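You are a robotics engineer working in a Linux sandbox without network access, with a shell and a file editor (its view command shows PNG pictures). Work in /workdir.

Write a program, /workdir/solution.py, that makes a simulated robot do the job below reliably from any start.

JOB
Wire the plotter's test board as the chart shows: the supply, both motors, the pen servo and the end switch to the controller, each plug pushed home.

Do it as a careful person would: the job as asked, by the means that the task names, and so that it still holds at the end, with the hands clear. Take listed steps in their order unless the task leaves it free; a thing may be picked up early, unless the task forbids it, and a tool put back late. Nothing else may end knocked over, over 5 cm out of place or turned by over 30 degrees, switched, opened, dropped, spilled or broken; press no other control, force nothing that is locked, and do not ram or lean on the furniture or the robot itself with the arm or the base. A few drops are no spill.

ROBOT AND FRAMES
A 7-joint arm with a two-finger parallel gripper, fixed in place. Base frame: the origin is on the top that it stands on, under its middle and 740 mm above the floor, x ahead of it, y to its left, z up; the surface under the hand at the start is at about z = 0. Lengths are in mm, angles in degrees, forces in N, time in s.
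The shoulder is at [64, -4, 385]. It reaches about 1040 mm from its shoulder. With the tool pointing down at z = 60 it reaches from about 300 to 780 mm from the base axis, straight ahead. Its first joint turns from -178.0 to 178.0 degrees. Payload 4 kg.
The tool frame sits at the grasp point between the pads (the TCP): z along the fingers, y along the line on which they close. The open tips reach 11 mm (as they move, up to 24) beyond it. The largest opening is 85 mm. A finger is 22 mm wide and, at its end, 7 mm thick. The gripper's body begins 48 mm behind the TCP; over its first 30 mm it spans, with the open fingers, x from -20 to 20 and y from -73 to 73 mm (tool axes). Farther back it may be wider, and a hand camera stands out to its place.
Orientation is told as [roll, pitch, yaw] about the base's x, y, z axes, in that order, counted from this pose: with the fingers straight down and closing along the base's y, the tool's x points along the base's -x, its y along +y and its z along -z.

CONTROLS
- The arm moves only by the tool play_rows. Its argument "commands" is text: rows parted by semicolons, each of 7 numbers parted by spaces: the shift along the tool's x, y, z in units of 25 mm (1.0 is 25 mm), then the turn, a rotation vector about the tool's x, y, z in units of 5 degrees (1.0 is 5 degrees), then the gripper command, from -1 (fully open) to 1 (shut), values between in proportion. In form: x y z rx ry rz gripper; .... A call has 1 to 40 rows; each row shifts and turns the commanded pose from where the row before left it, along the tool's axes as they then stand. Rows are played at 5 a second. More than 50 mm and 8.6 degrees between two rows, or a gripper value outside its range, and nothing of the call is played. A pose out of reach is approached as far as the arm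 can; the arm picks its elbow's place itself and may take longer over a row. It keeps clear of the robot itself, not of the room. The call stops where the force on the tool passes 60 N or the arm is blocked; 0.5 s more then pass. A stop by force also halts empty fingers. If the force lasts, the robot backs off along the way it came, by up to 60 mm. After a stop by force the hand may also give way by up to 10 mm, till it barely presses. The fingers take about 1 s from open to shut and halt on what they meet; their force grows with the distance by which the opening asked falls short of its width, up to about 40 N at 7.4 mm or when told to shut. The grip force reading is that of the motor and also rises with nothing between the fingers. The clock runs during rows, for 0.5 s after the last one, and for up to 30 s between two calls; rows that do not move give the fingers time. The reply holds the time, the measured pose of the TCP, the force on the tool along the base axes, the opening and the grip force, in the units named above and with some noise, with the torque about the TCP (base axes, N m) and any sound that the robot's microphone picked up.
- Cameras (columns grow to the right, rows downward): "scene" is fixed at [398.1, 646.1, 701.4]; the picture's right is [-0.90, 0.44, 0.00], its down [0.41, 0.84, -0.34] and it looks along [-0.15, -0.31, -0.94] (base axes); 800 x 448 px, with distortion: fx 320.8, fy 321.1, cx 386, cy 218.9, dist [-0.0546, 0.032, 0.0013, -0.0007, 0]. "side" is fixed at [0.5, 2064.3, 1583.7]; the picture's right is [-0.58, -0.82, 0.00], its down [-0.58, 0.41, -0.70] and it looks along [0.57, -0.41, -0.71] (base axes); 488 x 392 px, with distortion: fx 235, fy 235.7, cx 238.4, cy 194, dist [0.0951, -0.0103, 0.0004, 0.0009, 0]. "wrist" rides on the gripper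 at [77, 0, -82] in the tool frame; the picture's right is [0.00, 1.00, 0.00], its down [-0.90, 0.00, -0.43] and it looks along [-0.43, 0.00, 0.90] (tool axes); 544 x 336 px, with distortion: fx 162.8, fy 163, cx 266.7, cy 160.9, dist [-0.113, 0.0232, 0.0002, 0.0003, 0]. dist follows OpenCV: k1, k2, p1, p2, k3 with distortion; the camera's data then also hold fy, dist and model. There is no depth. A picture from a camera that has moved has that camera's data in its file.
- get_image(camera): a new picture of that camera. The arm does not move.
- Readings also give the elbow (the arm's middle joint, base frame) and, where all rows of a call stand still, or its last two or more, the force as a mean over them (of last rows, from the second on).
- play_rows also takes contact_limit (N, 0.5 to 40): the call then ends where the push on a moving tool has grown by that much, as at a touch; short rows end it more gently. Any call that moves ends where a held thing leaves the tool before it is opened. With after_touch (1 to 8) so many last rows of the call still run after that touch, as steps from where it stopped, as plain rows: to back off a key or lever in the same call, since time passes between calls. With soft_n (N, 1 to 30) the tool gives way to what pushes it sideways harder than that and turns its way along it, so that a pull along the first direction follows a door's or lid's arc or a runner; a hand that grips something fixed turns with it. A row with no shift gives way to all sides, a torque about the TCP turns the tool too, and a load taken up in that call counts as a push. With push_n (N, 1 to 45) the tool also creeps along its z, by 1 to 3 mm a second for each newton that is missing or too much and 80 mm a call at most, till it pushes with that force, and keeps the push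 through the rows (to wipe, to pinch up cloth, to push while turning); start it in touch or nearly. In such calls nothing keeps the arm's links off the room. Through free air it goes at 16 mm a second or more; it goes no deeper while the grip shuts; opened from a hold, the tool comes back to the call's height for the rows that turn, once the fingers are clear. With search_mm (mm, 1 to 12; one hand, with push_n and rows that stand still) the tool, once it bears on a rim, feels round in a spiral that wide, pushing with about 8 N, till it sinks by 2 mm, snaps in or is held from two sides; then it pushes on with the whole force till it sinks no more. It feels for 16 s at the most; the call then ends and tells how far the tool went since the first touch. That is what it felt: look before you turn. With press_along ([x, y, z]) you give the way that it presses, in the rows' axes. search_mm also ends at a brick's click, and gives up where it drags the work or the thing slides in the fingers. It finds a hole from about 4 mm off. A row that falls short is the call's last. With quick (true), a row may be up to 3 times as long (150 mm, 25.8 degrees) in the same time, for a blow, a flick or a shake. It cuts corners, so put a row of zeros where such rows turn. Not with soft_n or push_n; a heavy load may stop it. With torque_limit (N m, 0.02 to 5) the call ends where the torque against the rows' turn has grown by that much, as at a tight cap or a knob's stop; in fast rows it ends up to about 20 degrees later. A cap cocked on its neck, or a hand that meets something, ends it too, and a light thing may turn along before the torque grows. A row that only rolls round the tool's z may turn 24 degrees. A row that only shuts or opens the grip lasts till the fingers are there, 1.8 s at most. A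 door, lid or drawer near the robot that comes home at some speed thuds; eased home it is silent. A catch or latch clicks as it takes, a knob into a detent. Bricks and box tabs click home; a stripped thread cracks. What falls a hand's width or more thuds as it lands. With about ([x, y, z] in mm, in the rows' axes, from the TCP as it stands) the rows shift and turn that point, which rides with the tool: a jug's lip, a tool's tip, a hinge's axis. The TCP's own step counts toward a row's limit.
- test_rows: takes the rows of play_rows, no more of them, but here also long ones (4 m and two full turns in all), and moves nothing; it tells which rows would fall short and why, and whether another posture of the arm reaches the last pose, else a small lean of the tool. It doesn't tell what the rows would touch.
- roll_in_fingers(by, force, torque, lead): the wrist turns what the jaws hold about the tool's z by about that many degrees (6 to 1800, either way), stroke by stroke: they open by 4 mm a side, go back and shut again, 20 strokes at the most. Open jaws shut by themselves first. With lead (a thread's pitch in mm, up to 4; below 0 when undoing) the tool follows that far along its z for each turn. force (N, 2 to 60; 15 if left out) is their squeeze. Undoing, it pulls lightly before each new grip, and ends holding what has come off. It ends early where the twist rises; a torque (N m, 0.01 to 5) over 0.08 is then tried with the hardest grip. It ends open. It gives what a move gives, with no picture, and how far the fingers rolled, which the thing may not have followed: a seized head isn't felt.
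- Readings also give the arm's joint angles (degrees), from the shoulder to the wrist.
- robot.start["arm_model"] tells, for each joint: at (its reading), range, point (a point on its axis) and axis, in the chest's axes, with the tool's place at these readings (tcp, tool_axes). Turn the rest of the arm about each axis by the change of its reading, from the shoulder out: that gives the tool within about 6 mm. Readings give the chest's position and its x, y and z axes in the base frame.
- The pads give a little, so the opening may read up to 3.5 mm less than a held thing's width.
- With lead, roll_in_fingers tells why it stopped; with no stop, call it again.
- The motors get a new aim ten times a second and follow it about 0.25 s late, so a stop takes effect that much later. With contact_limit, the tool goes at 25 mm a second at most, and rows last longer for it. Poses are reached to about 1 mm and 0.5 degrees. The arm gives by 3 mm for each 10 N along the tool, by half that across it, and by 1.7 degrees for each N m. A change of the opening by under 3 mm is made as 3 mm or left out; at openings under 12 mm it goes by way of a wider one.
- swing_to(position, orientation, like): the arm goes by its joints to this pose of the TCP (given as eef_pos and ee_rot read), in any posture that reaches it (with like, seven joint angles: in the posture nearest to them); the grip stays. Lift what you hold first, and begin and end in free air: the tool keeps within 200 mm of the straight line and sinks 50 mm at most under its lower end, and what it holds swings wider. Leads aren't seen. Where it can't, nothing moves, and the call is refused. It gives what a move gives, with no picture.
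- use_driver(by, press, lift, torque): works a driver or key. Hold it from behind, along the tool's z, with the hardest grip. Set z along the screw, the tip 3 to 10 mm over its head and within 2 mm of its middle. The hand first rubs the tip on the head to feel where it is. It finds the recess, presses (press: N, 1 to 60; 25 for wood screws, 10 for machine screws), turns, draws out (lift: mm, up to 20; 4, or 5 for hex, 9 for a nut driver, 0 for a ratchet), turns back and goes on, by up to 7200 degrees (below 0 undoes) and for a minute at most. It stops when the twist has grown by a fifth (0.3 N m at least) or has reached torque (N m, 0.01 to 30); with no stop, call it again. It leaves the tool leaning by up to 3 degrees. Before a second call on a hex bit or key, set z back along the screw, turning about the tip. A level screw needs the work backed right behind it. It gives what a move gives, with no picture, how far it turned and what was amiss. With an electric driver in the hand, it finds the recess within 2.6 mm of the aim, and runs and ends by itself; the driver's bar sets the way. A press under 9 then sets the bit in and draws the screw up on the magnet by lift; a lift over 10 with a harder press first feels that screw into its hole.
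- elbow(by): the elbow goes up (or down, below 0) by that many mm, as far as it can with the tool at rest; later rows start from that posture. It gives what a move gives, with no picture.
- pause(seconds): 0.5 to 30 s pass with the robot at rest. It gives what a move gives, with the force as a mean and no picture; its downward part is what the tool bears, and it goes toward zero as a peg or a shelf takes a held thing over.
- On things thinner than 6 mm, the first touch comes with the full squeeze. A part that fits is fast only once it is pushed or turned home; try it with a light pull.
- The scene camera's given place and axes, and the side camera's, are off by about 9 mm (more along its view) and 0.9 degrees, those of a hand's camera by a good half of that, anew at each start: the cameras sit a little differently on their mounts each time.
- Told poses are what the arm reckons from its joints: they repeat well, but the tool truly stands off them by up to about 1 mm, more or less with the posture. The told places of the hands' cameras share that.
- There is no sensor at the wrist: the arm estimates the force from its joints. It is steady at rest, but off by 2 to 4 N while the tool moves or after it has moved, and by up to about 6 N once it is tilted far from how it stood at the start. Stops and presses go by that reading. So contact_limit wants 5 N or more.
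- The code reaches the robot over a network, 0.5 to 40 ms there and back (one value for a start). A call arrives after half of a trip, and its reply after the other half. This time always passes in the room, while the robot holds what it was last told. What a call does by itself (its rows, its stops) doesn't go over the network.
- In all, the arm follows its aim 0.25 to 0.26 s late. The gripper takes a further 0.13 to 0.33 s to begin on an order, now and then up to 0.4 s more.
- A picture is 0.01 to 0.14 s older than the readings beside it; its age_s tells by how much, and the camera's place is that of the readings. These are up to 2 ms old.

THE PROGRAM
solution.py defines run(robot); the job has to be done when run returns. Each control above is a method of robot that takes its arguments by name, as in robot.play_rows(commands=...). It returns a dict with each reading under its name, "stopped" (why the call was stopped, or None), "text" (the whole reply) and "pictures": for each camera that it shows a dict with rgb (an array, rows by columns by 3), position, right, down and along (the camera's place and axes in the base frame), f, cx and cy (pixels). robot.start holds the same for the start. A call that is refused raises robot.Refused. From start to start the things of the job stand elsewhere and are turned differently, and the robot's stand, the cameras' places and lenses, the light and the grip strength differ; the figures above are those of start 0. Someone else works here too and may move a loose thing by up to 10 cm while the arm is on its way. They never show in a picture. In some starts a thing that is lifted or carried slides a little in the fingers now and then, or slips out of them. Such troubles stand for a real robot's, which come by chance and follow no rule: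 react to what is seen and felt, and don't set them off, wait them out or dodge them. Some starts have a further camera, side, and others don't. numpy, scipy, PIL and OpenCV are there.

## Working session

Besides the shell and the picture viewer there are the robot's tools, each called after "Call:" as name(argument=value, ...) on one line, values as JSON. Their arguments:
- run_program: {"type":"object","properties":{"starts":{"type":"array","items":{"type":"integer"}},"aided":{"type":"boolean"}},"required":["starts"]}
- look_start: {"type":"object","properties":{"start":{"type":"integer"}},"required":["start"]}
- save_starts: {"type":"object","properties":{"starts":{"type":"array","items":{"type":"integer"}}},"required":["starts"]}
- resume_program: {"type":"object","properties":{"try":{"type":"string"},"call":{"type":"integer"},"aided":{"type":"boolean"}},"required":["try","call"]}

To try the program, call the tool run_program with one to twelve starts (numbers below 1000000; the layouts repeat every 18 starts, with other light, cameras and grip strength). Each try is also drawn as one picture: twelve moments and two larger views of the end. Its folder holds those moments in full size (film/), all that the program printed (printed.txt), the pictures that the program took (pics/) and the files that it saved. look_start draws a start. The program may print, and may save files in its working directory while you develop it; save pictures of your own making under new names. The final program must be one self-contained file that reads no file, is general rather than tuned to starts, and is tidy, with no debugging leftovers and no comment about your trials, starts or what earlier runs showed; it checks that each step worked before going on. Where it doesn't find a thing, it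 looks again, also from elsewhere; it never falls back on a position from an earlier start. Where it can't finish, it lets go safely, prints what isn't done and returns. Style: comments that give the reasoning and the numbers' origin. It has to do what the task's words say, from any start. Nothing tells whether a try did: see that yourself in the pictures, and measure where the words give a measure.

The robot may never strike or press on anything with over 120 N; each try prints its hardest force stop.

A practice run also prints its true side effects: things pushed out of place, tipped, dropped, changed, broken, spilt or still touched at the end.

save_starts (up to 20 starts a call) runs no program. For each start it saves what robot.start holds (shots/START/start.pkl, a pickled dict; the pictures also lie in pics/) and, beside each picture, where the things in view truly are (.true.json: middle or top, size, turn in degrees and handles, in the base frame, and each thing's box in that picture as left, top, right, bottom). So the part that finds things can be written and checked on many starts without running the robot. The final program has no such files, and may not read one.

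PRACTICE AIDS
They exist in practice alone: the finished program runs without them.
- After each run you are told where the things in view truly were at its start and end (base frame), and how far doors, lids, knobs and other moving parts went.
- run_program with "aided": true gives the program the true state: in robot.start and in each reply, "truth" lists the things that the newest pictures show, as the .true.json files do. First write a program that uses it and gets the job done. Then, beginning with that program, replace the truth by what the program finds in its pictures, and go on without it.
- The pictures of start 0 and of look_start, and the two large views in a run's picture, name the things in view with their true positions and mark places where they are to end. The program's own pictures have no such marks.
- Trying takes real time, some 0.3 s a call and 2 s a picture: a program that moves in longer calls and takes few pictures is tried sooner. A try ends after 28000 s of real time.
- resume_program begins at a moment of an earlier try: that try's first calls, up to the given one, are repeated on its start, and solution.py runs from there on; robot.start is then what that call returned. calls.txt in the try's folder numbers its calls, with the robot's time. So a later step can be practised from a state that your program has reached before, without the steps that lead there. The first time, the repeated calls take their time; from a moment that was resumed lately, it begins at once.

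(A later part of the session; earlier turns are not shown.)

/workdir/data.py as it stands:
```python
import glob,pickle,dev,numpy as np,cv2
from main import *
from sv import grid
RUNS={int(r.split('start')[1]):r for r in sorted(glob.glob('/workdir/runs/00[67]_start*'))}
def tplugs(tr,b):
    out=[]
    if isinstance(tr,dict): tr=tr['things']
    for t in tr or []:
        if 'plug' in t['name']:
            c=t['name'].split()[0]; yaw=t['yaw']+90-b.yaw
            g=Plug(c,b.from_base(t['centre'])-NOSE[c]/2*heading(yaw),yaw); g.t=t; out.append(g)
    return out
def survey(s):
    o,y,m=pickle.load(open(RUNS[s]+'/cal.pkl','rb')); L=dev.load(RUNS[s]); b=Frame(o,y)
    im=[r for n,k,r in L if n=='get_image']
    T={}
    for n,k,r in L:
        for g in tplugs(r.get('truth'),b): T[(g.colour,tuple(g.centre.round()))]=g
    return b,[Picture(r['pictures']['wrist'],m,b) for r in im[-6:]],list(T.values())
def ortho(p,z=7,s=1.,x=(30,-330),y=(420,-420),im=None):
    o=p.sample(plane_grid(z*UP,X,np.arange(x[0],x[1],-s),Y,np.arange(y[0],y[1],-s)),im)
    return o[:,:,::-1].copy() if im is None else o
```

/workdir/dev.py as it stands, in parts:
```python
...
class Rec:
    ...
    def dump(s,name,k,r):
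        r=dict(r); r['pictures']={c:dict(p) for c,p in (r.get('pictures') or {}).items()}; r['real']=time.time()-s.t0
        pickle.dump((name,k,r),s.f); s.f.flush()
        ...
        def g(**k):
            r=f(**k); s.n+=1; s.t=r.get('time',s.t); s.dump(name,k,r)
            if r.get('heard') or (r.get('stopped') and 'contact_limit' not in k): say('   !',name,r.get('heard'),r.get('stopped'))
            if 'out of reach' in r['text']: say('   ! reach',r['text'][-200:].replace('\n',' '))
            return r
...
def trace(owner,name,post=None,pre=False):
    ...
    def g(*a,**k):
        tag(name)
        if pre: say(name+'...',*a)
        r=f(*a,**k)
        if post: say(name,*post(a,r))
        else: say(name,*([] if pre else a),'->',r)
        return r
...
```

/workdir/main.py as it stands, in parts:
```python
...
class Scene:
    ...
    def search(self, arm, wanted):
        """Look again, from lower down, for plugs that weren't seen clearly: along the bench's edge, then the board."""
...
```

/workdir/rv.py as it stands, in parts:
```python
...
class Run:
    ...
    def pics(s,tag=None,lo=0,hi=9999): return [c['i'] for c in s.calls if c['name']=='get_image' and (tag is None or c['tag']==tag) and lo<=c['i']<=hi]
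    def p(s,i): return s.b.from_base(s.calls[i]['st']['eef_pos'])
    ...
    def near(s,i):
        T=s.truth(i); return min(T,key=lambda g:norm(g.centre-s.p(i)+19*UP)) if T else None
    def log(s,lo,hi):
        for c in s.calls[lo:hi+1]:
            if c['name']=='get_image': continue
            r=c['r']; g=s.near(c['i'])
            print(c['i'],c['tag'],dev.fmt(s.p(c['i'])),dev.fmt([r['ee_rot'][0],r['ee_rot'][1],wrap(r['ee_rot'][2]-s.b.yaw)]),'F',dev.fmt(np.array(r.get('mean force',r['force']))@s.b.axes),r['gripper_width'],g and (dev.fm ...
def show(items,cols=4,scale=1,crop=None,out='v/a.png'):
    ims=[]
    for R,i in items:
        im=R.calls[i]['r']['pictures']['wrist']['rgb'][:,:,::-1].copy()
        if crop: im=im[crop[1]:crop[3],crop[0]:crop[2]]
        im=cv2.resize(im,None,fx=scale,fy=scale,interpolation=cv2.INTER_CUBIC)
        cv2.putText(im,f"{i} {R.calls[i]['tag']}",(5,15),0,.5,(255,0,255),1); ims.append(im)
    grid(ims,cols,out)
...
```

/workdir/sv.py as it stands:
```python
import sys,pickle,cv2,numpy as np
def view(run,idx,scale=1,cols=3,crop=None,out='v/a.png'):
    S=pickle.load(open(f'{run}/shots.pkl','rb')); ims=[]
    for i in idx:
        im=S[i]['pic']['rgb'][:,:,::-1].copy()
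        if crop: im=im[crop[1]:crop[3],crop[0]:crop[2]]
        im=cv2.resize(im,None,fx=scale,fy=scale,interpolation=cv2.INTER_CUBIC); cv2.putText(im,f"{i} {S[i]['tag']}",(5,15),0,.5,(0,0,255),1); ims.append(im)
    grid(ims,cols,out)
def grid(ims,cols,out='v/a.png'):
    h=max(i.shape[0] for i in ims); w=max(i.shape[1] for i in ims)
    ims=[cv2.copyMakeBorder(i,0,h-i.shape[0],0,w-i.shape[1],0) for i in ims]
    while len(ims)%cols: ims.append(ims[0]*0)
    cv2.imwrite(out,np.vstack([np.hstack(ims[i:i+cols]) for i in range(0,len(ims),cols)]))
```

View /workdir/v/a.png

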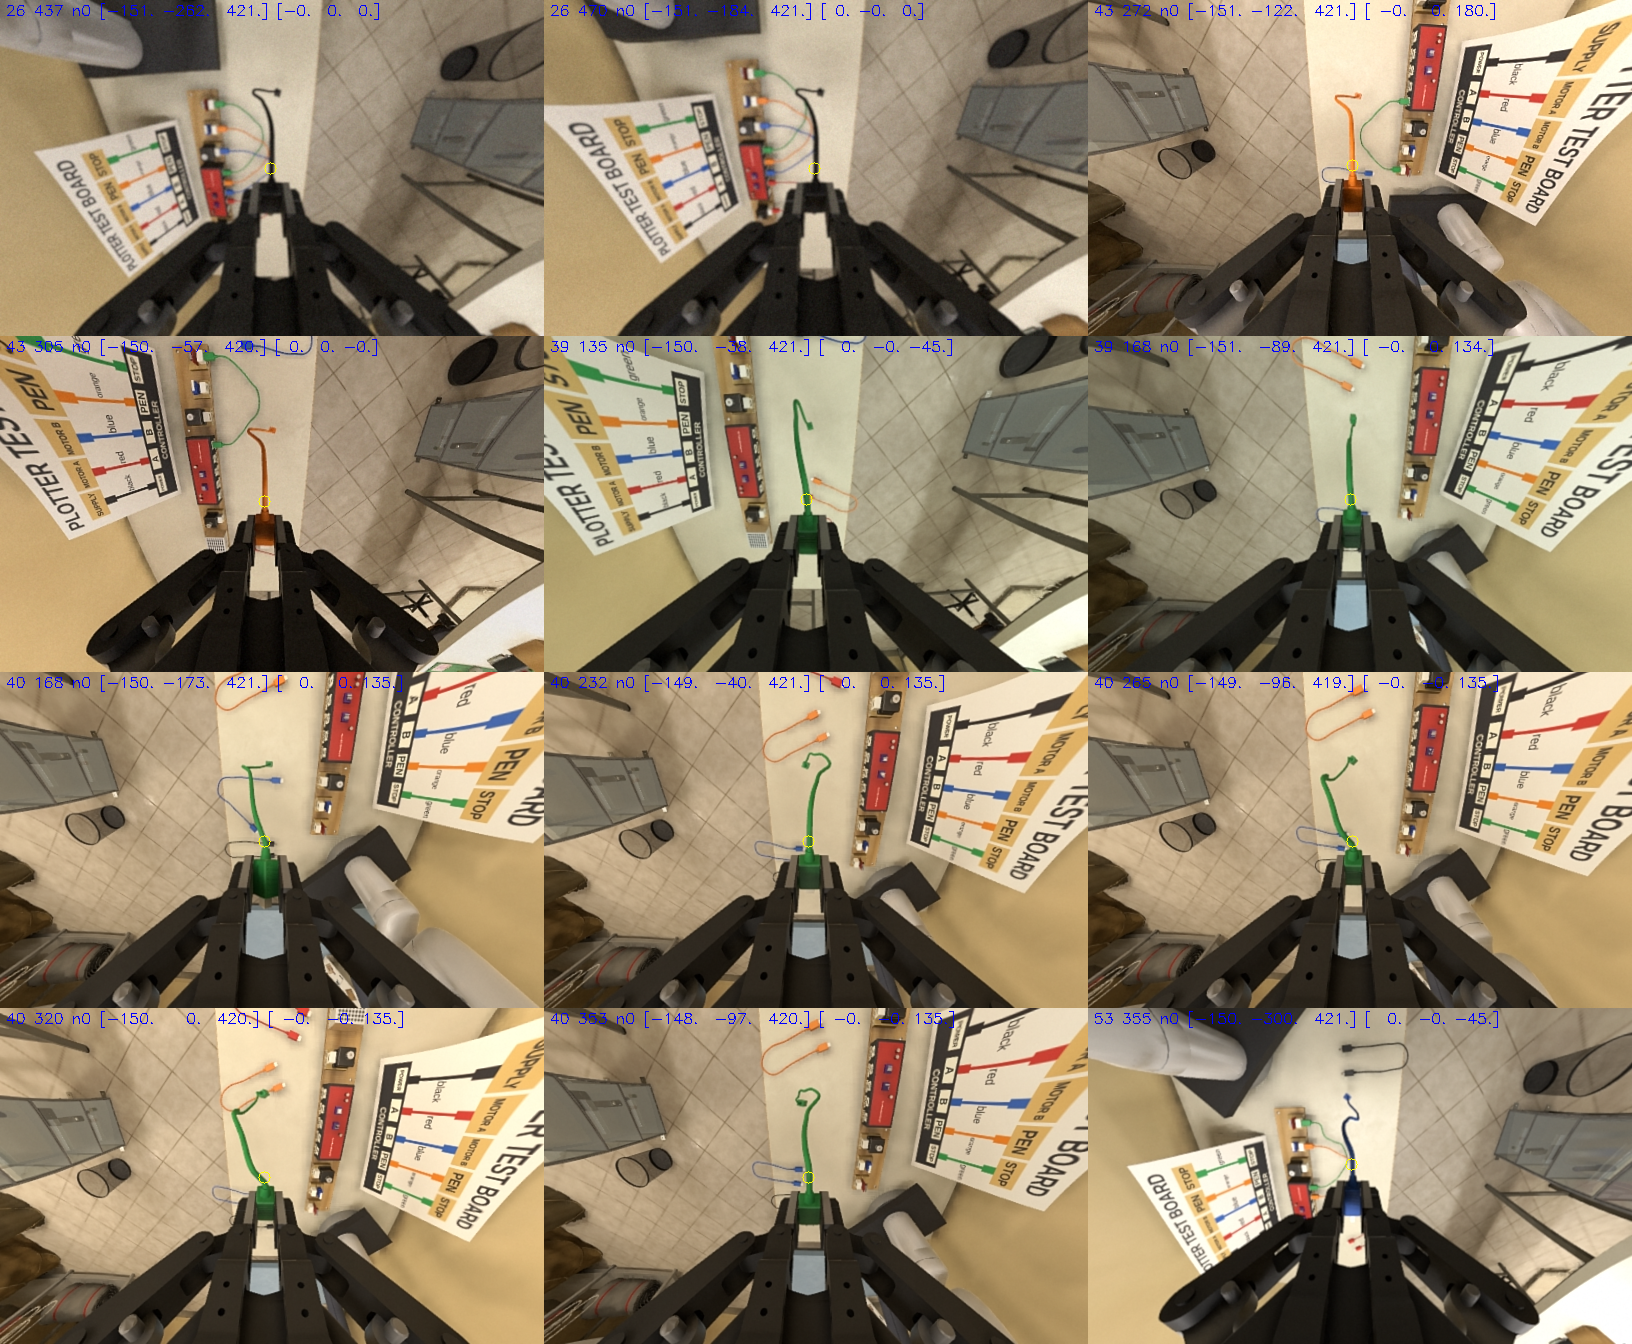

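```bash
cd /workdir && sed -n '/^\[84 /,/^\[190 /p' runs/019_start40/trace.txt | cut -c1-190 | head -48; python3 - <<'E'
from rv import *
R=Run('019_start40'); R.log(86,156)
I=[i for i in R.pics(None,84,160) if R.calls[i]['tag']!='__init__']
show([(R,i) for i in I],cols=3,scale=2,crop=(130,60,400,260))
E
```

```text
[84 180s] search ()
[84 180s] __init__ <green -119.1,27.1 yaw10 s0.80 m1.00> <green -109.6,-32.8 yaw9 s0.77 m0.99> <orange -145.8,143.1 yaw24 s0.80 m0.95> <orange -120.3,88.8 yaw24 s0.81 m0.94> <blue -190.5,-26
[84 180s] choose wire_hanging green (<green -109.6,-32.8 yaw9 s0.77 m0.99>,end switch) {'gre': [340, 340], 'ora': [340, 340], 'blu': [340, 340], 'red': [340, 340], 'bla': [340, 340]}
[86 193s] hover_over (0,-16,0) <green -109.1,-32.0 yaw9 s0.91 m1.06>
[90 198s] touch_down 0.5
[94 204s] pick (28.0,0.0) (green,(0,-16,0),(-1.0,-0.0,22.0)) w 16.0
[96 218s] hang (-163.7,20.2,420.7) (9.1,-15.9,-0.5)
[102 233s] lay_out -1 (-115.0,-105.0,0.0) (-50.0,-295.0,0.0) 125
[105 235s] fit_raised <green -39.8,-294.5 yaw0 z44.0 p-0.1 s0.78 m0.71> shift (-7.2,0.5,-0.0)
[105 235s] insert end switch False
[106 236s] spot_for <green -112.0,-296.0 yaw0 s0.00 m0.00>
[110 242s] touch_down 16.3
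[112 245s] put_down True
[112 245s] wire_hanging done False
[119 254s] search ()
[119 254s] __init__ <green -113.1,-303.5 yaw-15 s0.81 m1.00> <green -119.4,-135.1 yaw36 s0.80 m0.98> <orange -145.8,142.9 yaw24 s0.81 m0.95> <orange -120.8,88.2 yaw24 s0.81 m0.94> <blue -190
[119 254s] choose wire_hanging green (<green -113.1,-303.5 yaw-15 s0.81 m1.00>,end switch) {'gre': [141, 165], 'ora': [340, 340], 'blu': [340, 340], 'red': [340, 340], 'bla': [340, 340]}
[121 267s] hover_over (0,-16,0) <green -110.5,-301.8 yaw-9 s0.94 m1.06>
[125 274s] touch_down 2.4
[129 279s] pick (23.0,0.0) (green,(0,-16,0),(-1.1,0.0,22.1)) w 16.0
[131 295s] hang (-154.4,-162.2,419.9) (-9.0,-15.8,0.2)
[137 309s] lay_out -1 (-115.0,-105.0,0.0) (-50.0,-295.0,0.0) 125
[140 312s] fit_raised <green -42.5,-294.2 yaw0 z41.6 p0.3 s0.82 m0.74> shift (-8.4,0.5,0.0)
[140 312s] insert end switch False
[141 313s] spot_for <green -112.0,-296.0 yaw0 s0.00 m0.00>
[145 319s] touch_down 16.3
[147 322s] put_down True
[147 322s] wire_hanging done False
[154 331s] search ()
[154 331s] __init__ <green -165.6,-135.6 yaw122 s0.88 m1.04> <green -131.4,-301.3 yaw-94 s0.88 m1.00> <orange -145.8,143.1 yaw26 s0.80 m0.95> <orange -120.6,88.4 yaw24 s0.82 m0.95> <blue -19
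[154 331s] choose move_aside green (<green -131.4,-301.3 yaw-94 s0.88 m1.00>) {'gre': [8, 123], 'ora': [340, 340], 'blu': [105, 8], 'red': [340, 340], 'bla': [340, 340]}
[156 344s] hover_over (0,0,0) <green -133.4,-299.1 yaw-104 s0.92 m0.93>
[160 350s] touch_down 0.6
[164 354s] pick (28.0,0.0) (green,(0,0,0),(-2.4,0.0,18.6)) w 19.5
[166 370s] hang (-142.9,-173.9,421.1) (-103.5,0.2,0.0)
[168 374s] hanging_side 1
[168 374s] spot_for <green -100.0,-44.0 yaw0 s0.00 m0.00>
[174 390s] lay_out 1 (-100.0,-106.0,6.5) (-100.0,-44.0,6.5) 180
[178 396s] touch_down 2.5
[180 399s] put_down True
[180 399s] move_aside done True
[187 408s] search ()
[187 408s] __init__ <green -108.6,-113.5 yaw-64 s0.79 m0.95> <green -97.4,-45.9 yaw-8 s0.67 m0.88> <orange -145.8,142.8 yaw24 s0.82 m0.96> <orange -120.6,88.1 yaw24 s0.82 m0.95> <blue -123.3
[187 408s] choose move_aside blue (<blue -123.3,-158.8 yaw-3 s0.86 m1.00>) {'gre': [340, 340], 'ora': [340, 340], 'blu': [340, 340], 'red': [340, 340], 'bla': [340, 340]}
[189 419s] hover_over (0,0,0) <blue -123.4,-158.2 yaw-3 s0.93 m1.04>
[193 426s] touch_down 1.6
[197 431s] pick (28.0,0.0) (blue,(0,0,0),(-2.3,0.0,19.0)) w 16.0
[199 447s] hang (-224.6,-280.3,421.1) (-3.1,0.0,0.0)
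87 pick (-128.8,-35.3,70.1) (0.2,-16.0,8.9) F (1.2,0.5,-0.8) 28.0 ('(-109.9,-32.3,7.9)', 90, [0.0, 13.0], 9)  
88 touch_down (-120.0,-34.1,40.3) (0.2,-15.9,8.9) F (0.9,1.2,0.4) 28.0 ('(-109.9,-32.3,7.9)', 90, [0.0, 13.0], 9)  
89 touch_down (-116.4,-32.8,26.6) (0.1,-15.9,9.0) F (2.1,0.1,2.9) 28.0 ('(-109.9,-32.3,7.9)', 90, [0.0, 13.0], 9)  
90 touch_down (-116.5,-32.9,27.6) (0.2,-15.9,8.9) F (1.9,0.4,0.8) 28.0 ('(-109.9,-32.3,7.9)', 90, [0.0, 13.0], 9)  
91 touch_down (-116.0,-32.7,27.0) (-0.6,-15.9,9.1) F (1.6,0.7,0.1) 28.0 ('(-109.9,-32.3,7.9)', 90, [0.0, 13.0], 9)  
92 touch_down (-116.0,-32.7,27.4) (-0.6,-15.9,9.1) F (1.6,1.1,0.6) 16.0 ('(-109.9,-32.3,7.9)', 90, [0.0, 13.0], 10)  
93 touch_down (-123.4,-33.4,51.3) (-0.6,-15.9,9.1) F (0.7,-0.7,-0.6) 16.0 ('(-116.9,-33.7,30.9)', 90, [24.0, 37.0], 9)  
94 touch_down (-123.5,-34.2,105.8) (-0.6,-15.9,9.1) F (0.2,0.1,0.7) 16.0 ('(-115.5,-33.6,79.9)', 123, [64.0, 94.0], 8)  
95 hang (-163.7,19.6,250.0) (-0.5,-15.9,9.1) F (1.5,0.8,-1.3) 16.0 ('(-156.6,20.0,223.9)', 124, [208.0, 238.0], 9)  
96 hang (-163.7,20.2,420.7) (-0.5,-15.9,9.1) F (0.9,0.4,-0.4) 16.0 ('(-155.9,20.7,394.9)', 124, [379.0, 409.0], 9)  
97 lay_out (-152.0,-156.9,420.7) (0.4,-16.5,-124.9) F (0.8,0.8,-0.6) 16.0 ('(-156.5,-163.5,394.9)', 125, [379.0, 409.0], -125)  
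98 lay_out (-157.5,-165.1,355.9) (0.4,-16.1,-124.9) F (0.8,1.8,0.0) 16.0 ('(-162.2,-172.0,329.9)', 124, [314.0, 344.0], -125)  
99 lay_out (-178.3,-194.2,321.2) (0.3,-16.1,-117.5) F (0.8,0.6,1.1) 16.0 ('(-182.4,-201.4,295.9)', 124, [280.0, 310.0], -117)  
100 lay_out (-151.1,-270.5,251.3) (0.0,-16.2,-74.9) F (1.6,1.2,0.6) 16.0 ('(-149.1,-278.1,225.9)', 124, [210.0, 240.0], -75)  
101 lay_out (-93.2,-315.0,171.5) (-0.4,-16.3,-27.1) F (1.1,-0.1,0.0) 16.0 ('(-85.8,-319.0,145.9)', 124, [130.0, 160.0], -27)  
102 lay_out (-49.1,-294.3,106.4) (-0.4,-16.1,0.2) F (1.2,0.1,0.0) 16.0 ('(-41.0,-295.3,80.9)', 124, [65.0, 95.0], 0)  
103 insert (-49.0,-294.3,106.7) (-0.4,-16.1,0.1) F (1.0,0.2,0.0) 16.0 ('(-41.0,-295.3,80.9)', 124, [65.0, 95.0], 0)  
104 insert (-40.9,-294.9,64.9) (-0.4,-16.1,0.1) F (0.1,0.5,0.2) 16.0 ('(-32.5,-295.3,38.9)', 124, [23.0, 53.0], 0)  
106 fit_raised (-41.1,-294.7,105.7) (-0.3,-16.1,0.1) F (1.1,0.1,0.3) 16.0 ('(-34.0,-295.3,79.9)', 124, [64.0, 94.0], 0)  
107 put_down (-119.3,-296.2,104.9) (0.0,-15.7,0.1) F (1.2,0.1,-0.3) 16.0 ('(-111.0,-296.1,77.9)', 125, [62.0, 92.0], 0)  
108 touch_down (-122.4,-295.8,42.0) (0.0,-15.8,-0.0) F (2.5,-1.0,3.6) 16.0 ('(-115.3,-296.1,15.9)', 121, [0.0, 29.0], 0)  
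109 touch_down (-123.4,-295.9,41.0) (0.0,-15.7,-0.0) F (0.7,-0.3,1.0) 16.0 ('(-116.7,-296.1,14.9)', 115, [1.0, 27.0], 0)  stopped in row 3: the force on
110 touch_down (-123.6,-296.1,43.7) (0.0,-15.7,-0.0) F (0.9,-0.5,0.0) 16.0 ('(-116.7,-296.1,17.9)', 115, [4.0, 30.0], 0)  
111 touch_down (-123.6,-296.1,43.6) (0.0,-15.7,-0.0) F (0.9,-0.5,0.1) 26.9 ('(-113.1,-301.9,10.9)', 101, [0.0, 19.0], -9)  
112 touch_down (-134.1,-295.8,77.9) (0.0,-15.7,-0.0) F (1.4,-0.8,0.3) 26.9 ('(-113.1,-301.9,10.9)', 101, [0.0, 19.0], -9)  
113 __init__ (-133.6,-296.3,105.4) (0.0,-15.7,-0.0) F (0.8,-0.9,-0.8) 26.9 ('(-113.1,-301.9,10.9)', 101, [0.0, 19.0], -9)  
114 __init__ (-110.3,-439.4,199.9) (-0.1,-0.1,0.3) F (1.7,-0.6,0.8) 85.1 ('(-135.4,-420.9,7.9)', 85, [-1.0, 15.0], 4)  
116 __init__ (-109.7,-150.2,200.6) (0.0,-0.2,0.3) F (0.5,0.6,-0.0) 85.1 ('(-119.6,-135.1,7.9)', 90, [0.0, 13.0], 36)  
118 __init__ (-108.6,169.1,201.1) (0.1,-0.2,-0.1) F (1.5,1.1,0.5) 85.1 ('(-146.5,143.4,7.9)', 90, [0.0, 13.0], 25)  
120 hover_over (-120.3,-301.4,91.5) (0.2,-15.8,-15.2) F (1.1,-0.1,0.0) 56.3 ('(-113.1,-301.9,10.9)', 101, [0.0, 19.0], -9)  
122 pick (-129.0,-299.2,70.4) (-0.1,-16.2,-8.9) F (0.6,0.1,1.1) 23.2 ('(-113.1,-301.9,10.9)', 101, [0.0, 19.0], -9)  
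123 touch_down (-120.7,-300.4,40.6) (-0.1,-16.2,-8.9) F (1.6,0.1,-0.2) 23.2 ('(-113.1,-301.9,10.9)', 101, [0.0, 19.0], -9)  
124 touch_down (-118.3,-300.8,27.1) (0.0,-16.2,-8.9) F (2.2,-0.6,1.5) 23.2 ('(-113.1,-301.9,10.9)', 101, [0.0, 19.0], -9)  stopped in row 6: the force on
125 touch_down (-118.5,-300.6,29.5) (-0.1,-16.2,-8.9) F (1.7,-0.3,-0.1) 23.2 ('(-113.1,-301.9,10.9)', 101, [0.0, 19.0], -9)  
126 touch_down (-117.6,-301.6,27.4) (0.2,-15.8,-9.0) F (0.9,0.5,0.1) 23.2 ('(-113.1,-301.9,10.9)', 101, [0.0, 19.0], -9)  
127 touch_down (-117.6,-301.5,27.5) (0.2,-15.8,-9.0) F (0.9,0.4,0.2) 16.0 ('(-113.8,-302.6,10.9)', 101, [0.0, 19.0], -9)  
128 touch_down (-124.9,-299.9,51.5) (0.2,-15.7,-9.0) F (1.3,0.9,0.1) 16.0 ('(-120.2,-300.4,33.9)', 101, [24.0, 43.0], -9)  
129 touch_down (-123.9,-299.8,104.9) (0.2,-15.8,-9.0) F (1.4,0.1,-0.3) 16.0 ('(-120.2,-300.4,85.9)', 128, [69.0, 101.0], -9)  
130 hang (-154.8,-161.7,250.0) (0.2,-15.8,-9.0) F (1.3,0.1,0.0) 16.0 ('(-150.7,-162.6,228.9)', 132, [212.0, 245.0], -9)  
131 hang (-154.4,-162.2,419.9) (0.2,-15.8,-9.0) F (0.1,-0.1,-0.4) 16.0 ('(-150.7,-162.6,398.9)', 132, [382.0, 414.0], -9)  
132 lay_out (-150.8,-158.3,420.2) (-0.2,-16.1,-124.8) F (1.0,0.6,-1.0) 16.0 ('(-153.7,-162.0,398.9)', 132, [382.0, 415.0], -124)  
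133 lay_out (-156.4,-166.1,355.4) (-0.2,-16.1,-124.8) F (1.1,1.4,0.7) 16.0 ('(-158.7,-169.8,334.9)', 132, [317.0, 350.0], -124)  
134 lay_out (-176.7,-195.4,320.0) (-0.5,-16.2,-117.2) F (0.6,0.1,-0.5) 16.0 ('(-178.9,-199.3,298.9)', 132, [282.0, 315.0], -117)  
135 lay_out (-151.3,-271.1,250.2) (-0.3,-16.0,-74.9) F (0.9,0.4,0.3) 16.0 ('(-150.5,-275.3,227.9)', 135, [210.0, 243.0], -75)  
136 lay_out (-93.8,-315.7,169.5) (0.0,-15.7,-27.3) F (0.3,1.1,0.4) 16.0 ('(-90.1,-317.6,145.9)', 137, [129.0, 162.0], -27)  
137 lay_out (-49.5,-294.6,104.9) (-0.3,-15.7,0.2) F (1.5,-0.4,0.1) 16.0 ('(-45.3,-295.3,81.9)', 137, [64.0, 98.0], 0)  
138 insert (-50.3,-293.8,104.3) (-0.3,-15.7,0.1) F (1.7,-0.4,-0.2) 16.0 ('(-46.0,-294.6,80.9)', 137, [63.0, 97.0], 0)  
139 insert (-42.5,-294.5,62.5) (-0.3,-15.7,0.2) F (1.4,-0.1,-0.3) 16.0 ('(-38.9,-294.6,39.9)', 137, [22.0, 55.0], 0)  
141 fit_raised (-42.1,-295.0,105.5) (-0.3,-15.7,0.2) F (0.6,0.5,0.1) 16.0 ('(-38.2,-295.3,82.9)', 137, [65.0, 98.0], 0)  
142 put_down (-119.0,-296.5,105.0) (0.1,-15.9,-0.0) F (1.4,-0.6,0.4) 16.0 ('(-114.6,-296.8,81.9)', 137, [64.0, 98.0], 0)  
143 touch_down (-121.7,-296.2,43.5) (0.1,-16.0,0.1) F (3.3,-0.2,6.5) 16.0 ('(-117.4,-296.8,20.9)', 137, [3.0, 37.0], 0)  
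144 touch_down (-122.0,-296.4,42.8) (0.0,-15.8,0.1) F (2.1,-0.8,8.2) 16.0 ('(-118.1,-296.1,19.9)', 137, [2.0, 36.0], 0)  stopped in row 3: the force on
145 touch_down (-122.7,-296.3,43.8) (0.1,-16.0,-0.0) F (1.9,-0.1,5.9) 16.0 ('(-118.8,-296.8,20.9)', 137, [3.0, 37.0], 0)  
146 touch_down (-122.9,-296.4,43.7) (0.1,-16.0,-0.0) F (1.2,0.2,1.5) 26.9 ('(-119.2,-297.4,12.9)', 110, [0.0, 24.0], -67)  
147 touch_down (-133.3,-295.6,77.3) (0.2,-15.9,-0.0) F (1.1,-0.1,-0.5) 26.9 ('(-131.0,-296.6,17.9)', 121, [0.0, 35.0], -71)  
148 __init__ (-132.6,-296.6,103.8) (0.2,-15.9,-0.0) F (0.8,-0.8,-0.4) 26.9 ('(-133.1,-297.3,18.9)', 121, [0.0, 35.0], -71)  
149 __init__ (-110.0,-439.8,199.1) (0.1,0.0,-0.2) F (0.5,0.9,0.4) 85.1 ('(-135.4,-420.9,7.9)', 85, [-1.0, 15.0], 4)  
151 __init__ (-111.2,-150.2,200.0) (-0.1,0.1,0.4) F (1.6,0.7,-0.3) 85.1 ('(-123.9,-158.7,7.9)', 90, [0.0, 13.0], -3)  
153 __init__ (-109.3,169.5,201.0) (0.2,-0.2,-0.0) F (1.1,0.8,0.1) 85.1 ('(-146.5,143.4,7.9)', 90, [0.0, 13.0], 25)  
155 hover_over (-134.2,-318.9,92.0) (-0.1,0.2,-94.4) F (0.8,1.7,-0.9) 56.0 ('(-135.3,-296.6,17.9)', 120, [0.0, 35.0], -70)  
```

View /workdir/v/a.png

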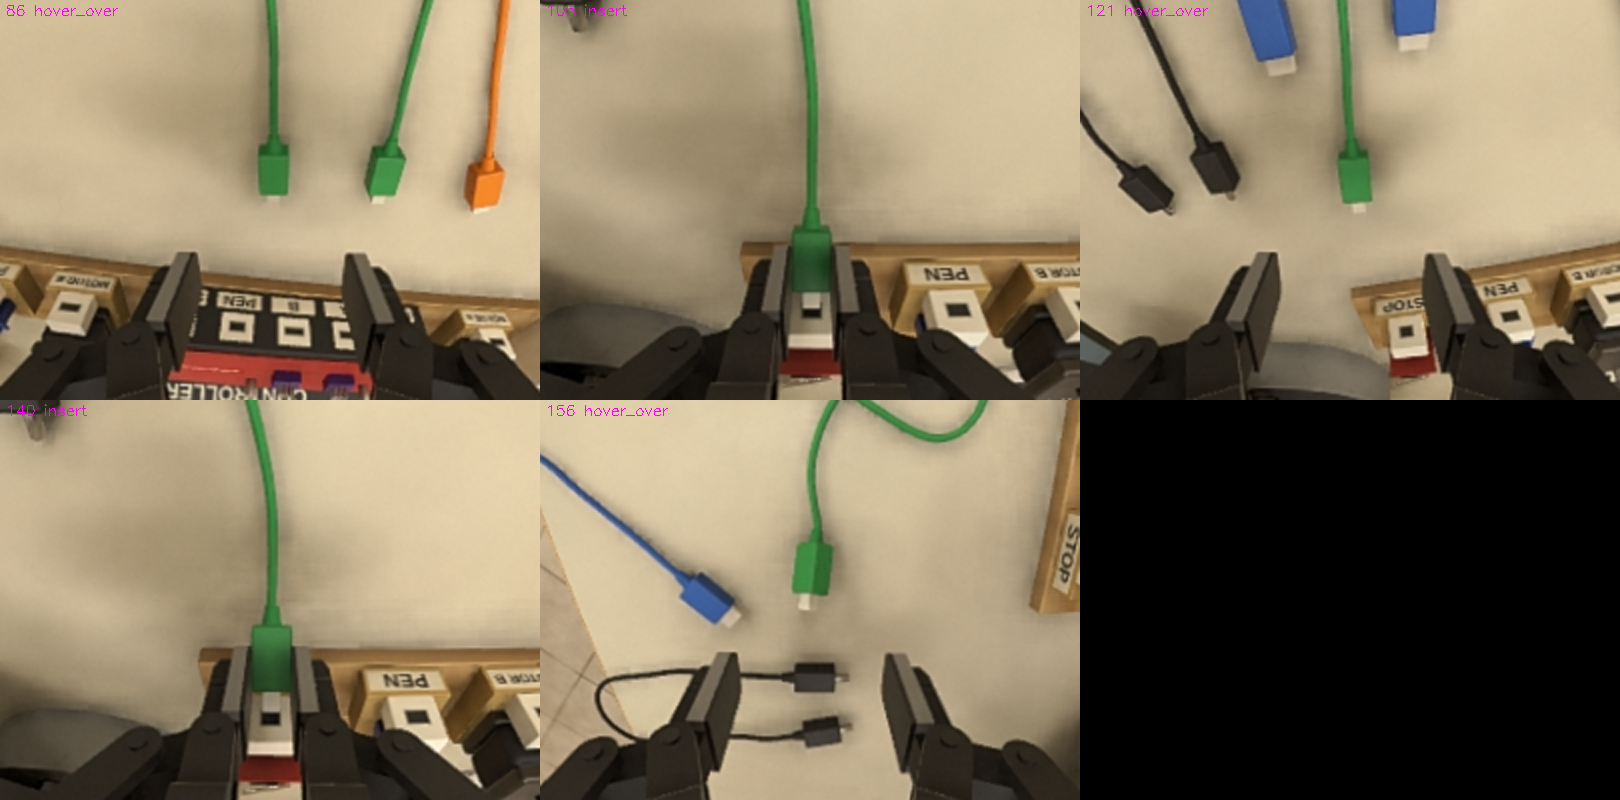

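```bash
cd /workdir && cat > slidestat.py <<'E'
from rv import *
import glob,re,sys,pickle
out=[]
for run in sorted(sum((glob.glob(f'runs/{a}*') for a in sys.argv[1:]),[])):
    R=Run(run); tr=open(run+'/trace.txt').read()
    for i in R.pics('insert'):
        m=re.search(rf'\[{i} \d+s\] fit_raised <(\w+).* s([-\d.]+) m.* shift \(([-\d.]+),([-\d.]+)',tr); g=R.near(i)
        if not m or not g: continue
        k=max(j for j in range(i) if R.calls[j]['tag']=='touch_down' and R.calls[j]['st']['gripper_width']<20 and R.p(j)[2]<40)
        g0=R.near(k); 
        if not g0: continue
        out.append(dict(run=run,i=i,colour=m[1],score=float(m[2]),sx=float(m[3]),tilt=g.t['tilt'],tilt0=g0.t['tilt'],z=g.centre[2],x=g.centre[0],pitch=R.calls[i]['st']['ee_rot'][1]))
pickle.dump(out,open('slidestat.pkl','wb'))
N=[o for o in out if abs(o['tilt']-90)<4]
print(len(out),len(N),np.percentile([o['sx'] for o in N],[0,1,5,50,95,99,100]),np.percentile([o['score'] for o in N],[0,1,5,50]))
for o in out:
    if abs(o['tilt']-90)>=6 or o['sx']<-2.2: print(o['run'][5:],o['i'],o['colour'],'sx',o['sx'],'s',o['score'],'tilt',o['tilt0'],o['tilt'],'z',round(o['z']),'pitch',round(o['pitch']))
E
python3 slidestat.py 017 018 019
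```

```text
359 259 [-2.4   -2.    -1.4   -0.2    2.6    3.484  4.8  ] [0.58   0.6958 0.75   0.94  ]
017_start0 264 blue sx -0.2 s 0.92 tilt 90 96 z 42 pitch 0
017_start0 437 black sx -0.4 s 0.92 tilt 80 80 z 44 pitch 0
017_start1 594 green sx 1.8 s 0.37 tilt 55 55 z 49 pitch 0
017_start1 668 green sx 3.4 s 0.96 tilt 114 115 z 52 pitch -20
017_start10 274 blue sx -0.0 s 0.82 tilt 84 84 z 43 pitch 0
017_start10 305 red sx -4.6 s 0.79 tilt 90 119 z 35 pitch 0
017_start10 450 black sx 2.8 s 0.92 tilt 79 79 z 44 pitch 0
017_start12 399 black sx -0.0 s 0.87 tilt 75 75 z 45 pitch 0
017_start13 309 red sx -7.6 s 0.69 tilt 90 125 z 31 pitch 0
017_start13 448 black sx -0.0 s 0.92 tilt 77 77 z 44 pitch 0
017_start14 135 green sx -1.4 s 0.78 tilt 83 84 z 43 pitch 0
017_start14 205 orange sx -0.2 s 0.95 tilt 85 84 z 42 pitch 0
017_start14 403 black sx 1.2 s 0.9 tilt 75 75 z 45 pitch 0
017_start15 423 black sx -1.0 s 0.94 tilt 84 84 z 44 pitch 0
017_start17 272 blue sx -0.8 s 0.9 tilt 90 97 z 44 pitch 0
017_start17 325 blue sx -0.6 s 0.87 tilt 84 84 z 43 pitch 0
017_start17 460 black sx 0.0 s 0.87 tilt 76 75 z 44 pitch 0
017_start5 166 green sx -0.2 s 0.86 tilt 81 81 z 43 pitch 0
017_start5 423 black sx 0.8 s 0.88 tilt 77 77 z 44 pitch 0
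017_start6 262 blue sx 0.2 s 0.89 tilt 84 84 z 43 pitch 0
017_start6 442 black sx -0.4 s 0.92 tilt 79 79 z 44 pitch 0
017_start8 262 blue sx -0.6 s 0.89 tilt 80 84 z 43 pitch 0
017_start8 395 black sx -0.4 s 0.91 tilt 80 80 z 44 pitch 0
017_start9 270 blue sx 0.2 s 0.87 tilt 84 84 z 44 pitch 0
017_start9 402 black sx -0.4 s 0.94 tilt 82 81 z 43 pitch 0
018_start119 261 blue sx 0.8 s 0.83 tilt 84 84 z 43 pitch 0
018_start119 396 black sx -0.6 s 0.91 tilt 78 78 z 44 pitch 0
018_start19 364 black sx -1.2 s 0.95 tilt 90 99 z 42 pitch 0
018_start19 419 black sx 3.8 s 0.97 tilt 77 77 z 46 pitch 0
018_start20 380 black sx 0.4 s 0.91 tilt 75 75 z 45 pitch 0
018_start21 392 black sx -0.0 s 0.9 tilt 76 76 z 44 pitch 0
018_start22 284 blue sx -1.0 s 0.67 tilt 84 84 z 44 pitch 0
018_start22 417 black sx -0.2 s 0.86 tilt 75 75 z 44 pitch 0
018_start28 418 black sx 4.4 s 0.98 tilt 78 78 z 45 pitch 0
018_start35 257 orange sx -1.0 s 0.95 tilt 82 83 z 43 pitch 0
018_start35 326 blue sx -1.2 s 0.9 tilt 83 83 z 43 pitch 0
018_start35 358 red sx -2.4 s 0.94 tilt 90 90 z 42 pitch -8
018_start35 458 black sx 0.0 s 0.89 tilt 76 76 z 44 pitch 0
018_start36 435 black sx 0.4 s 0.92 tilt 80 80 z 44 pitch 0
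018_start43 354 blue sx 2.0 s 0.91 tilt 83 83 z 43 pitch 0
018_start43 494 black sx 3.2 s 0.98 tilt 78 77 z 44 pitch 0
018_start51 442 black sx -0.2 s 0.95 tilt 83 83 z 44 pitch 0
018_start77 167 green sx -0.4 s 0.79 tilt 81 82 z 43 pitch 0
018_start77 428 black sx 1.2 s 0.91 tilt 75 75 z 45 pitch 0
018_start85 165 orange sx -0.0 s 0.97 tilt 90 109 z 41 pitch -8
018_start85 460 black sx -1.2 s 0.88 tilt 77 77 z 44 pitch 0
019_start24 307 blue sx -0.2 s 0.87 tilt 84 84 z 44 pitch 0
019_start24 464 black sx 1.8 s 0.94 tilt 77 77 z 44 pitch 0
019_start26 259 blue sx -1.0 s 0.84 tilt 83 83 z 43 pitch 0
019_start27 413 blue sx 0.2 s 0.88 tilt 82 82 z 44 pitch 12
019_start30 469 black sx 1.2 s 0.91 tilt 75 75 z 44 pitch 0
019_start32 135 green sx -0.4 s 0.75 tilt 83 84 z 45 pitch 0
019_start32 429 black sx -2.0 s 0.95 tilt 77 104 z 43 pitch 0
019_start37 415 black sx 1.0 s 0.94 tilt 83 83 z 44 pitch 0
019_start37 448 black sx 4.4 s 0.97 tilt 78 78 z 45 pitch 0
019_start38 445 black sx 0.4 s 0.92 tilt 79 79 z 45 pitch 0
019_start39 266 green sx 0.6 s 0.93 tilt 96 98 z 45 pitch -4
019_start39 569 black sx 0.2 s 0.94 tilt 78 82 z 44 pitch 0
019_start40 105 green sx -7.2 s 0.78 tilt 90 124 z 39 pitch -16
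019_start40 140 green sx -8.4 s 0.82 tilt 101 137 z 40 pitch -16
019_start40 555 green sx 3.0 s 0.72 tilt 72 72 z 46 pitch 0
019_start40 591 orange sx -3.4 s 0.95 tilt 90 95 z 41 pitch -8
019_start40 686 blue sx -0.4 s 0.9 tilt 82 82 z 44 pitch 0
019_start40 788 black sx -2.6 s 0.94 tilt 90 95 z 41 pitch 0
019_start46 270 blue sx 0.2 s 0.9 tilt 84 84 z 44 pitch 0
019_start46 459 black sx -0.6 s 0.88 tilt 76 76 z 45 pitch 0
019_start53 253 orange sx 2.2 s 0.95 tilt 80 80 z 43 pitch 0
019_start53 417 blue sx 2.0 s 0.88 tilt 83 84 z 44 pitch 0
019_start53 553 black sx 3.2 s 0.95 tilt 76 76 z 44 pitch 0
```

```bash
cd /workdir && sed -n '/^\[84 /,/^\[140 /p' runs/019_start53/trace.txt | cut -c1-230 | head -30; python3 - <<'E'
from rv import *
R=Run('019_start53'); R.log(87,94); R.log(104,113)
R2=Run('018_start35')
I=[(R,i) for i in R.pics('hover_over',84,140)]+[(R2,i) for i in R2.pics('hover_over',84,130)]
show(I,cols=4,scale=1.6,crop=(130,40,400,260))
E
```

```text
[84 182s] search ()
[84 182s] __init__ <green -94.4,15.0 yaw0 s0.73 m0.93> <green -90.2,-43.8 yaw6 s0.69 m0.85> <orange -197.6,53.3 yaw30 s0.77 m0.95> <orange -167.8,1.3 yaw32 s0.78 m0.94> <blue -120.3,-320.7 yaw-6 s0.78 m0.96> <blue -128.5,-372.4 ya
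[84 182s] choose move_aside orange (<orange -197.6,53.3 yaw30 s0.77 m0.95>) {'gre': [50, 73], 'ora': [340, 340], 'blu': [340, 340], 'red': [340, 340], 'bla': [340, 340]}
[86 193s] hover_over (0,0,0) <orange -197.3,54.3 yaw30 s0.93 m1.02>
[90 199s] touch_down -0.3
[95 207s] pick (23.0,-45.0) None w 23.2
[95 207s] move_aside done False
[101 216s] search ()
[101 216s] __init__ <green -75.2,24.8 yaw-9 s0.70 m0.87> <green -81.6,-47.9 yaw3 s0.69 m0.84> <orange -166.7,2.3 yaw22 s0.80 m0.96> <orange -177.7,63.6 yaw30 s0.47 m0.73> <blue -120.3,-320.1 yaw-3 s0.79 m0.97> <blue -128.5,-372.4 
[101 216s] choose move_aside orange (<orange -166.7,2.3 yaw22 s0.80 m0.96>) {'gre': [80, 81], 'ora': [340, 340], 'blu': [340, 340], 'red': [340, 340], 'bla': [340, 340]}
[103 229s] hover_over (0,0,0) <orange -165.6,3.2 yaw22 s0.93 m1.02>
[107 236s] touch_down 3.6
[109 239s]    ! play_rows None stopped in row 2: the force on the tool passed its limit at 60 N (the readings are from after the stop); the commanded pose is now the measured one
[111 242s]    ! play_rows thud None
[112 244s] free_hand
[118 252s] search ()
[118 252s] __init__ <green -72.7,41.7 yaw-3 s0.73 m0.93> <green -86.2,-54.9 yaw-12 s0.67 m0.83> <orange -137.2,22.4 yaw44 s0.73 m0.90> <orange -199.2,75.6 yaw66 s0.74 m0.88> <blue -121.0,-320.7 yaw-6 s0.78 m0.96> <blue -128.8,-372
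[118 252s] choose move_aside orange (<orange -199.2,75.6 yaw66 s0.74 m0.88>) {'gre': [108, 75], 'ora': [340, 340], 'blu': [340, 340], 'red': [340, 340], 'bla': [340, 340]}
[120 265s] hover_over (0,0,0) <orange -198.1,78.8 yaw66 s0.94 m1.00>
[124 271s] touch_down 5.0
[128 276s] pick (23.0,0.0) (orange,(0,0,0),(-2.0,-0.0,23.7)) w 16.7
[130 280s]    ! play_rows thud None
[130 280s] DROP z 152.9
[133 286s] free_hand
[139 295s] search ()
[139 295s] __init__ <green -72.2,41.8 yaw-3 s0.69 m0.88> <green -86.5,-54.8 yaw-14 s0.67 m0.83> <orange -136.7,17.3 yaw30 s0.73 m0.93> <orange -192.6,50.0 yaw42 s0.72 m0.92> <blue -121.0,-320.5 yaw-6 s0.78 m0.95> <blue -128.5,-372
[139 295s] choose move_aside orange (<orange -136.7,17.3 yaw30 s0.73 m0.93>) {'gre': [100, 75], 'ora': [340, 340], 'blu': [340, 340], 'red': [340, 340], 'bla': [340, 340]}
[141 309s] hover_over (0,0,0) <orange -136.0,18.0 yaw28 s0.93 m1.02>
[145 315s] touch_down 1.7
[149 320s] pick (23.0,0.0) (orange,(0,0,0),(-1.9,0.0,19.1)) w 16.0
87 pick (-238.3,29.9,70.3) (0.0,0.1,30.1) F (0.2,-0.8,-0.1) 23.2 ('(-195.7,54.8,7.3)', 90, [0.0, 13.0], 29)  
88 touch_down (-237.8,30.4,39.4) (0.0,0.2,30.1) F (1.2,-1.1,0.9) 23.2 ('(-195.7,54.8,7.3)', 90, [0.0, 13.0], 29)  
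89 touch_down (-238.2,31.6,24.7) (0.0,0.2,30.0) F (2.6,-2.0,4.5) 23.2 ('(-195.7,54.8,7.3)', 90, [0.0, 13.0], 29)  
90 touch_down (-238.2,31.6,24.7) (0.0,0.2,30.0) F (1.9,-1.2,1.5) 23.2 ('(-195.7,54.8,7.3)', 90, [0.0, 13.0], 29)  
91 touch_down (-198.9,52.5,24.8) (0.1,-0.3,30.0) F (-0.6,-0.9,-1.0) 23.2 ('(-183.6,65.3,7.3)', 90, [0.0, 13.0], 30)  
92 touch_down (-199.2,52.4,25.4) (0.1,-0.3,30.0) F (0.2,-0.8,0.3) 3.2 ('(-175.7,65.8,14.3)', 104, [2.0, 26.0], 34)  
93 touch_down (-199.2,52.4,25.4) (0.1,-0.3,30.0) F (0.6,-0.4,-0.1) 23.2 ('(-175.1,65.3,9.3)', 87, [0.0, 18.0], 30)  
94 touch_down (-199.0,52.4,49.9) (0.1,-0.3,30.0) F (0.7,0.3,-1.2) 23.2 ('(-175.1,65.3,9.3)', 87, [0.0, 18.0], 30)  
104 pick (-195.2,-9.1,70.0) (0.0,0.0,22.4) F (1.6,-1.9,0.3) 23.2 ('(-164.7,4.3,7.3)', 89, [0.0, 13.0], 22)  
105 touch_down (-195.4,-9.0,38.8) (0.0,0.0,22.4) F (-0.3,-0.7,0.7) 23.2 ('(-164.7,4.3,7.3)', 89, [0.0, 13.0], 22)  
106 touch_down (-195.6,-8.0,26.6) (-0.1,0.0,22.4) F (0.4,-1.2,2.5) 23.6 ('(-164.7,4.3,7.3)', 89, [0.0, 13.0], 22)  stopped in row 6: the force on
107 touch_down (-195.0,-8.7,28.6) (0.0,0.1,22.4) F (0.1,-0.8,0.3) 23.2 ('(-164.7,4.3,7.3)', 89, [0.0, 13.0], 22)  
108 touch_down (-167.2,3.2,25.5) (0.0,0.1,22.4) F (-1.1,-1.7,0.7) 23.2 ('(-161.9,8.5,7.3)', 90, [0.0, 13.0], 23)  
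109 touch_down (-165.5,6.5,28.2) (0.3,-0.2,22.6) F (-1.8,-4.4,0.9) 2.9 ('(-133.3,20.2,8.3)', 93, [0.0, 17.0], -156)  stopped in row 2: the force on
110 free_hand (-165.2,5.0,132.4) (0.1,-0.1,22.6) F (0.3,0.0,-0.4) 2.9 ('(-140.0,14.9,111.3)', 89, [102.0, 120.0], 22)  
111 free_hand (-165.3,5.0,132.8) (0.1,-0.1,22.6) F (0.3,-0.1,0.2) 26.8 ('(-134.9,23.6,7.3)', 90, [0.0, 13.0], 44) thud 
112 free_hand (-165.6,5.0,167.9) (0.2,-0.1,22.6) F (1.4,-1.0,-2.5) 26.8 ('(-134.9,23.6,7.3)', 90, [0.0, 13.0], 44)  
113 __init__ (-109.5,167.9,196.8) (-0.2,-0.1,0.0) F (0.7,-1.0,0.2) 85.1 ('(-136.2,227.0,7.3)', 90, [0.0, 13.0], 34)  
```

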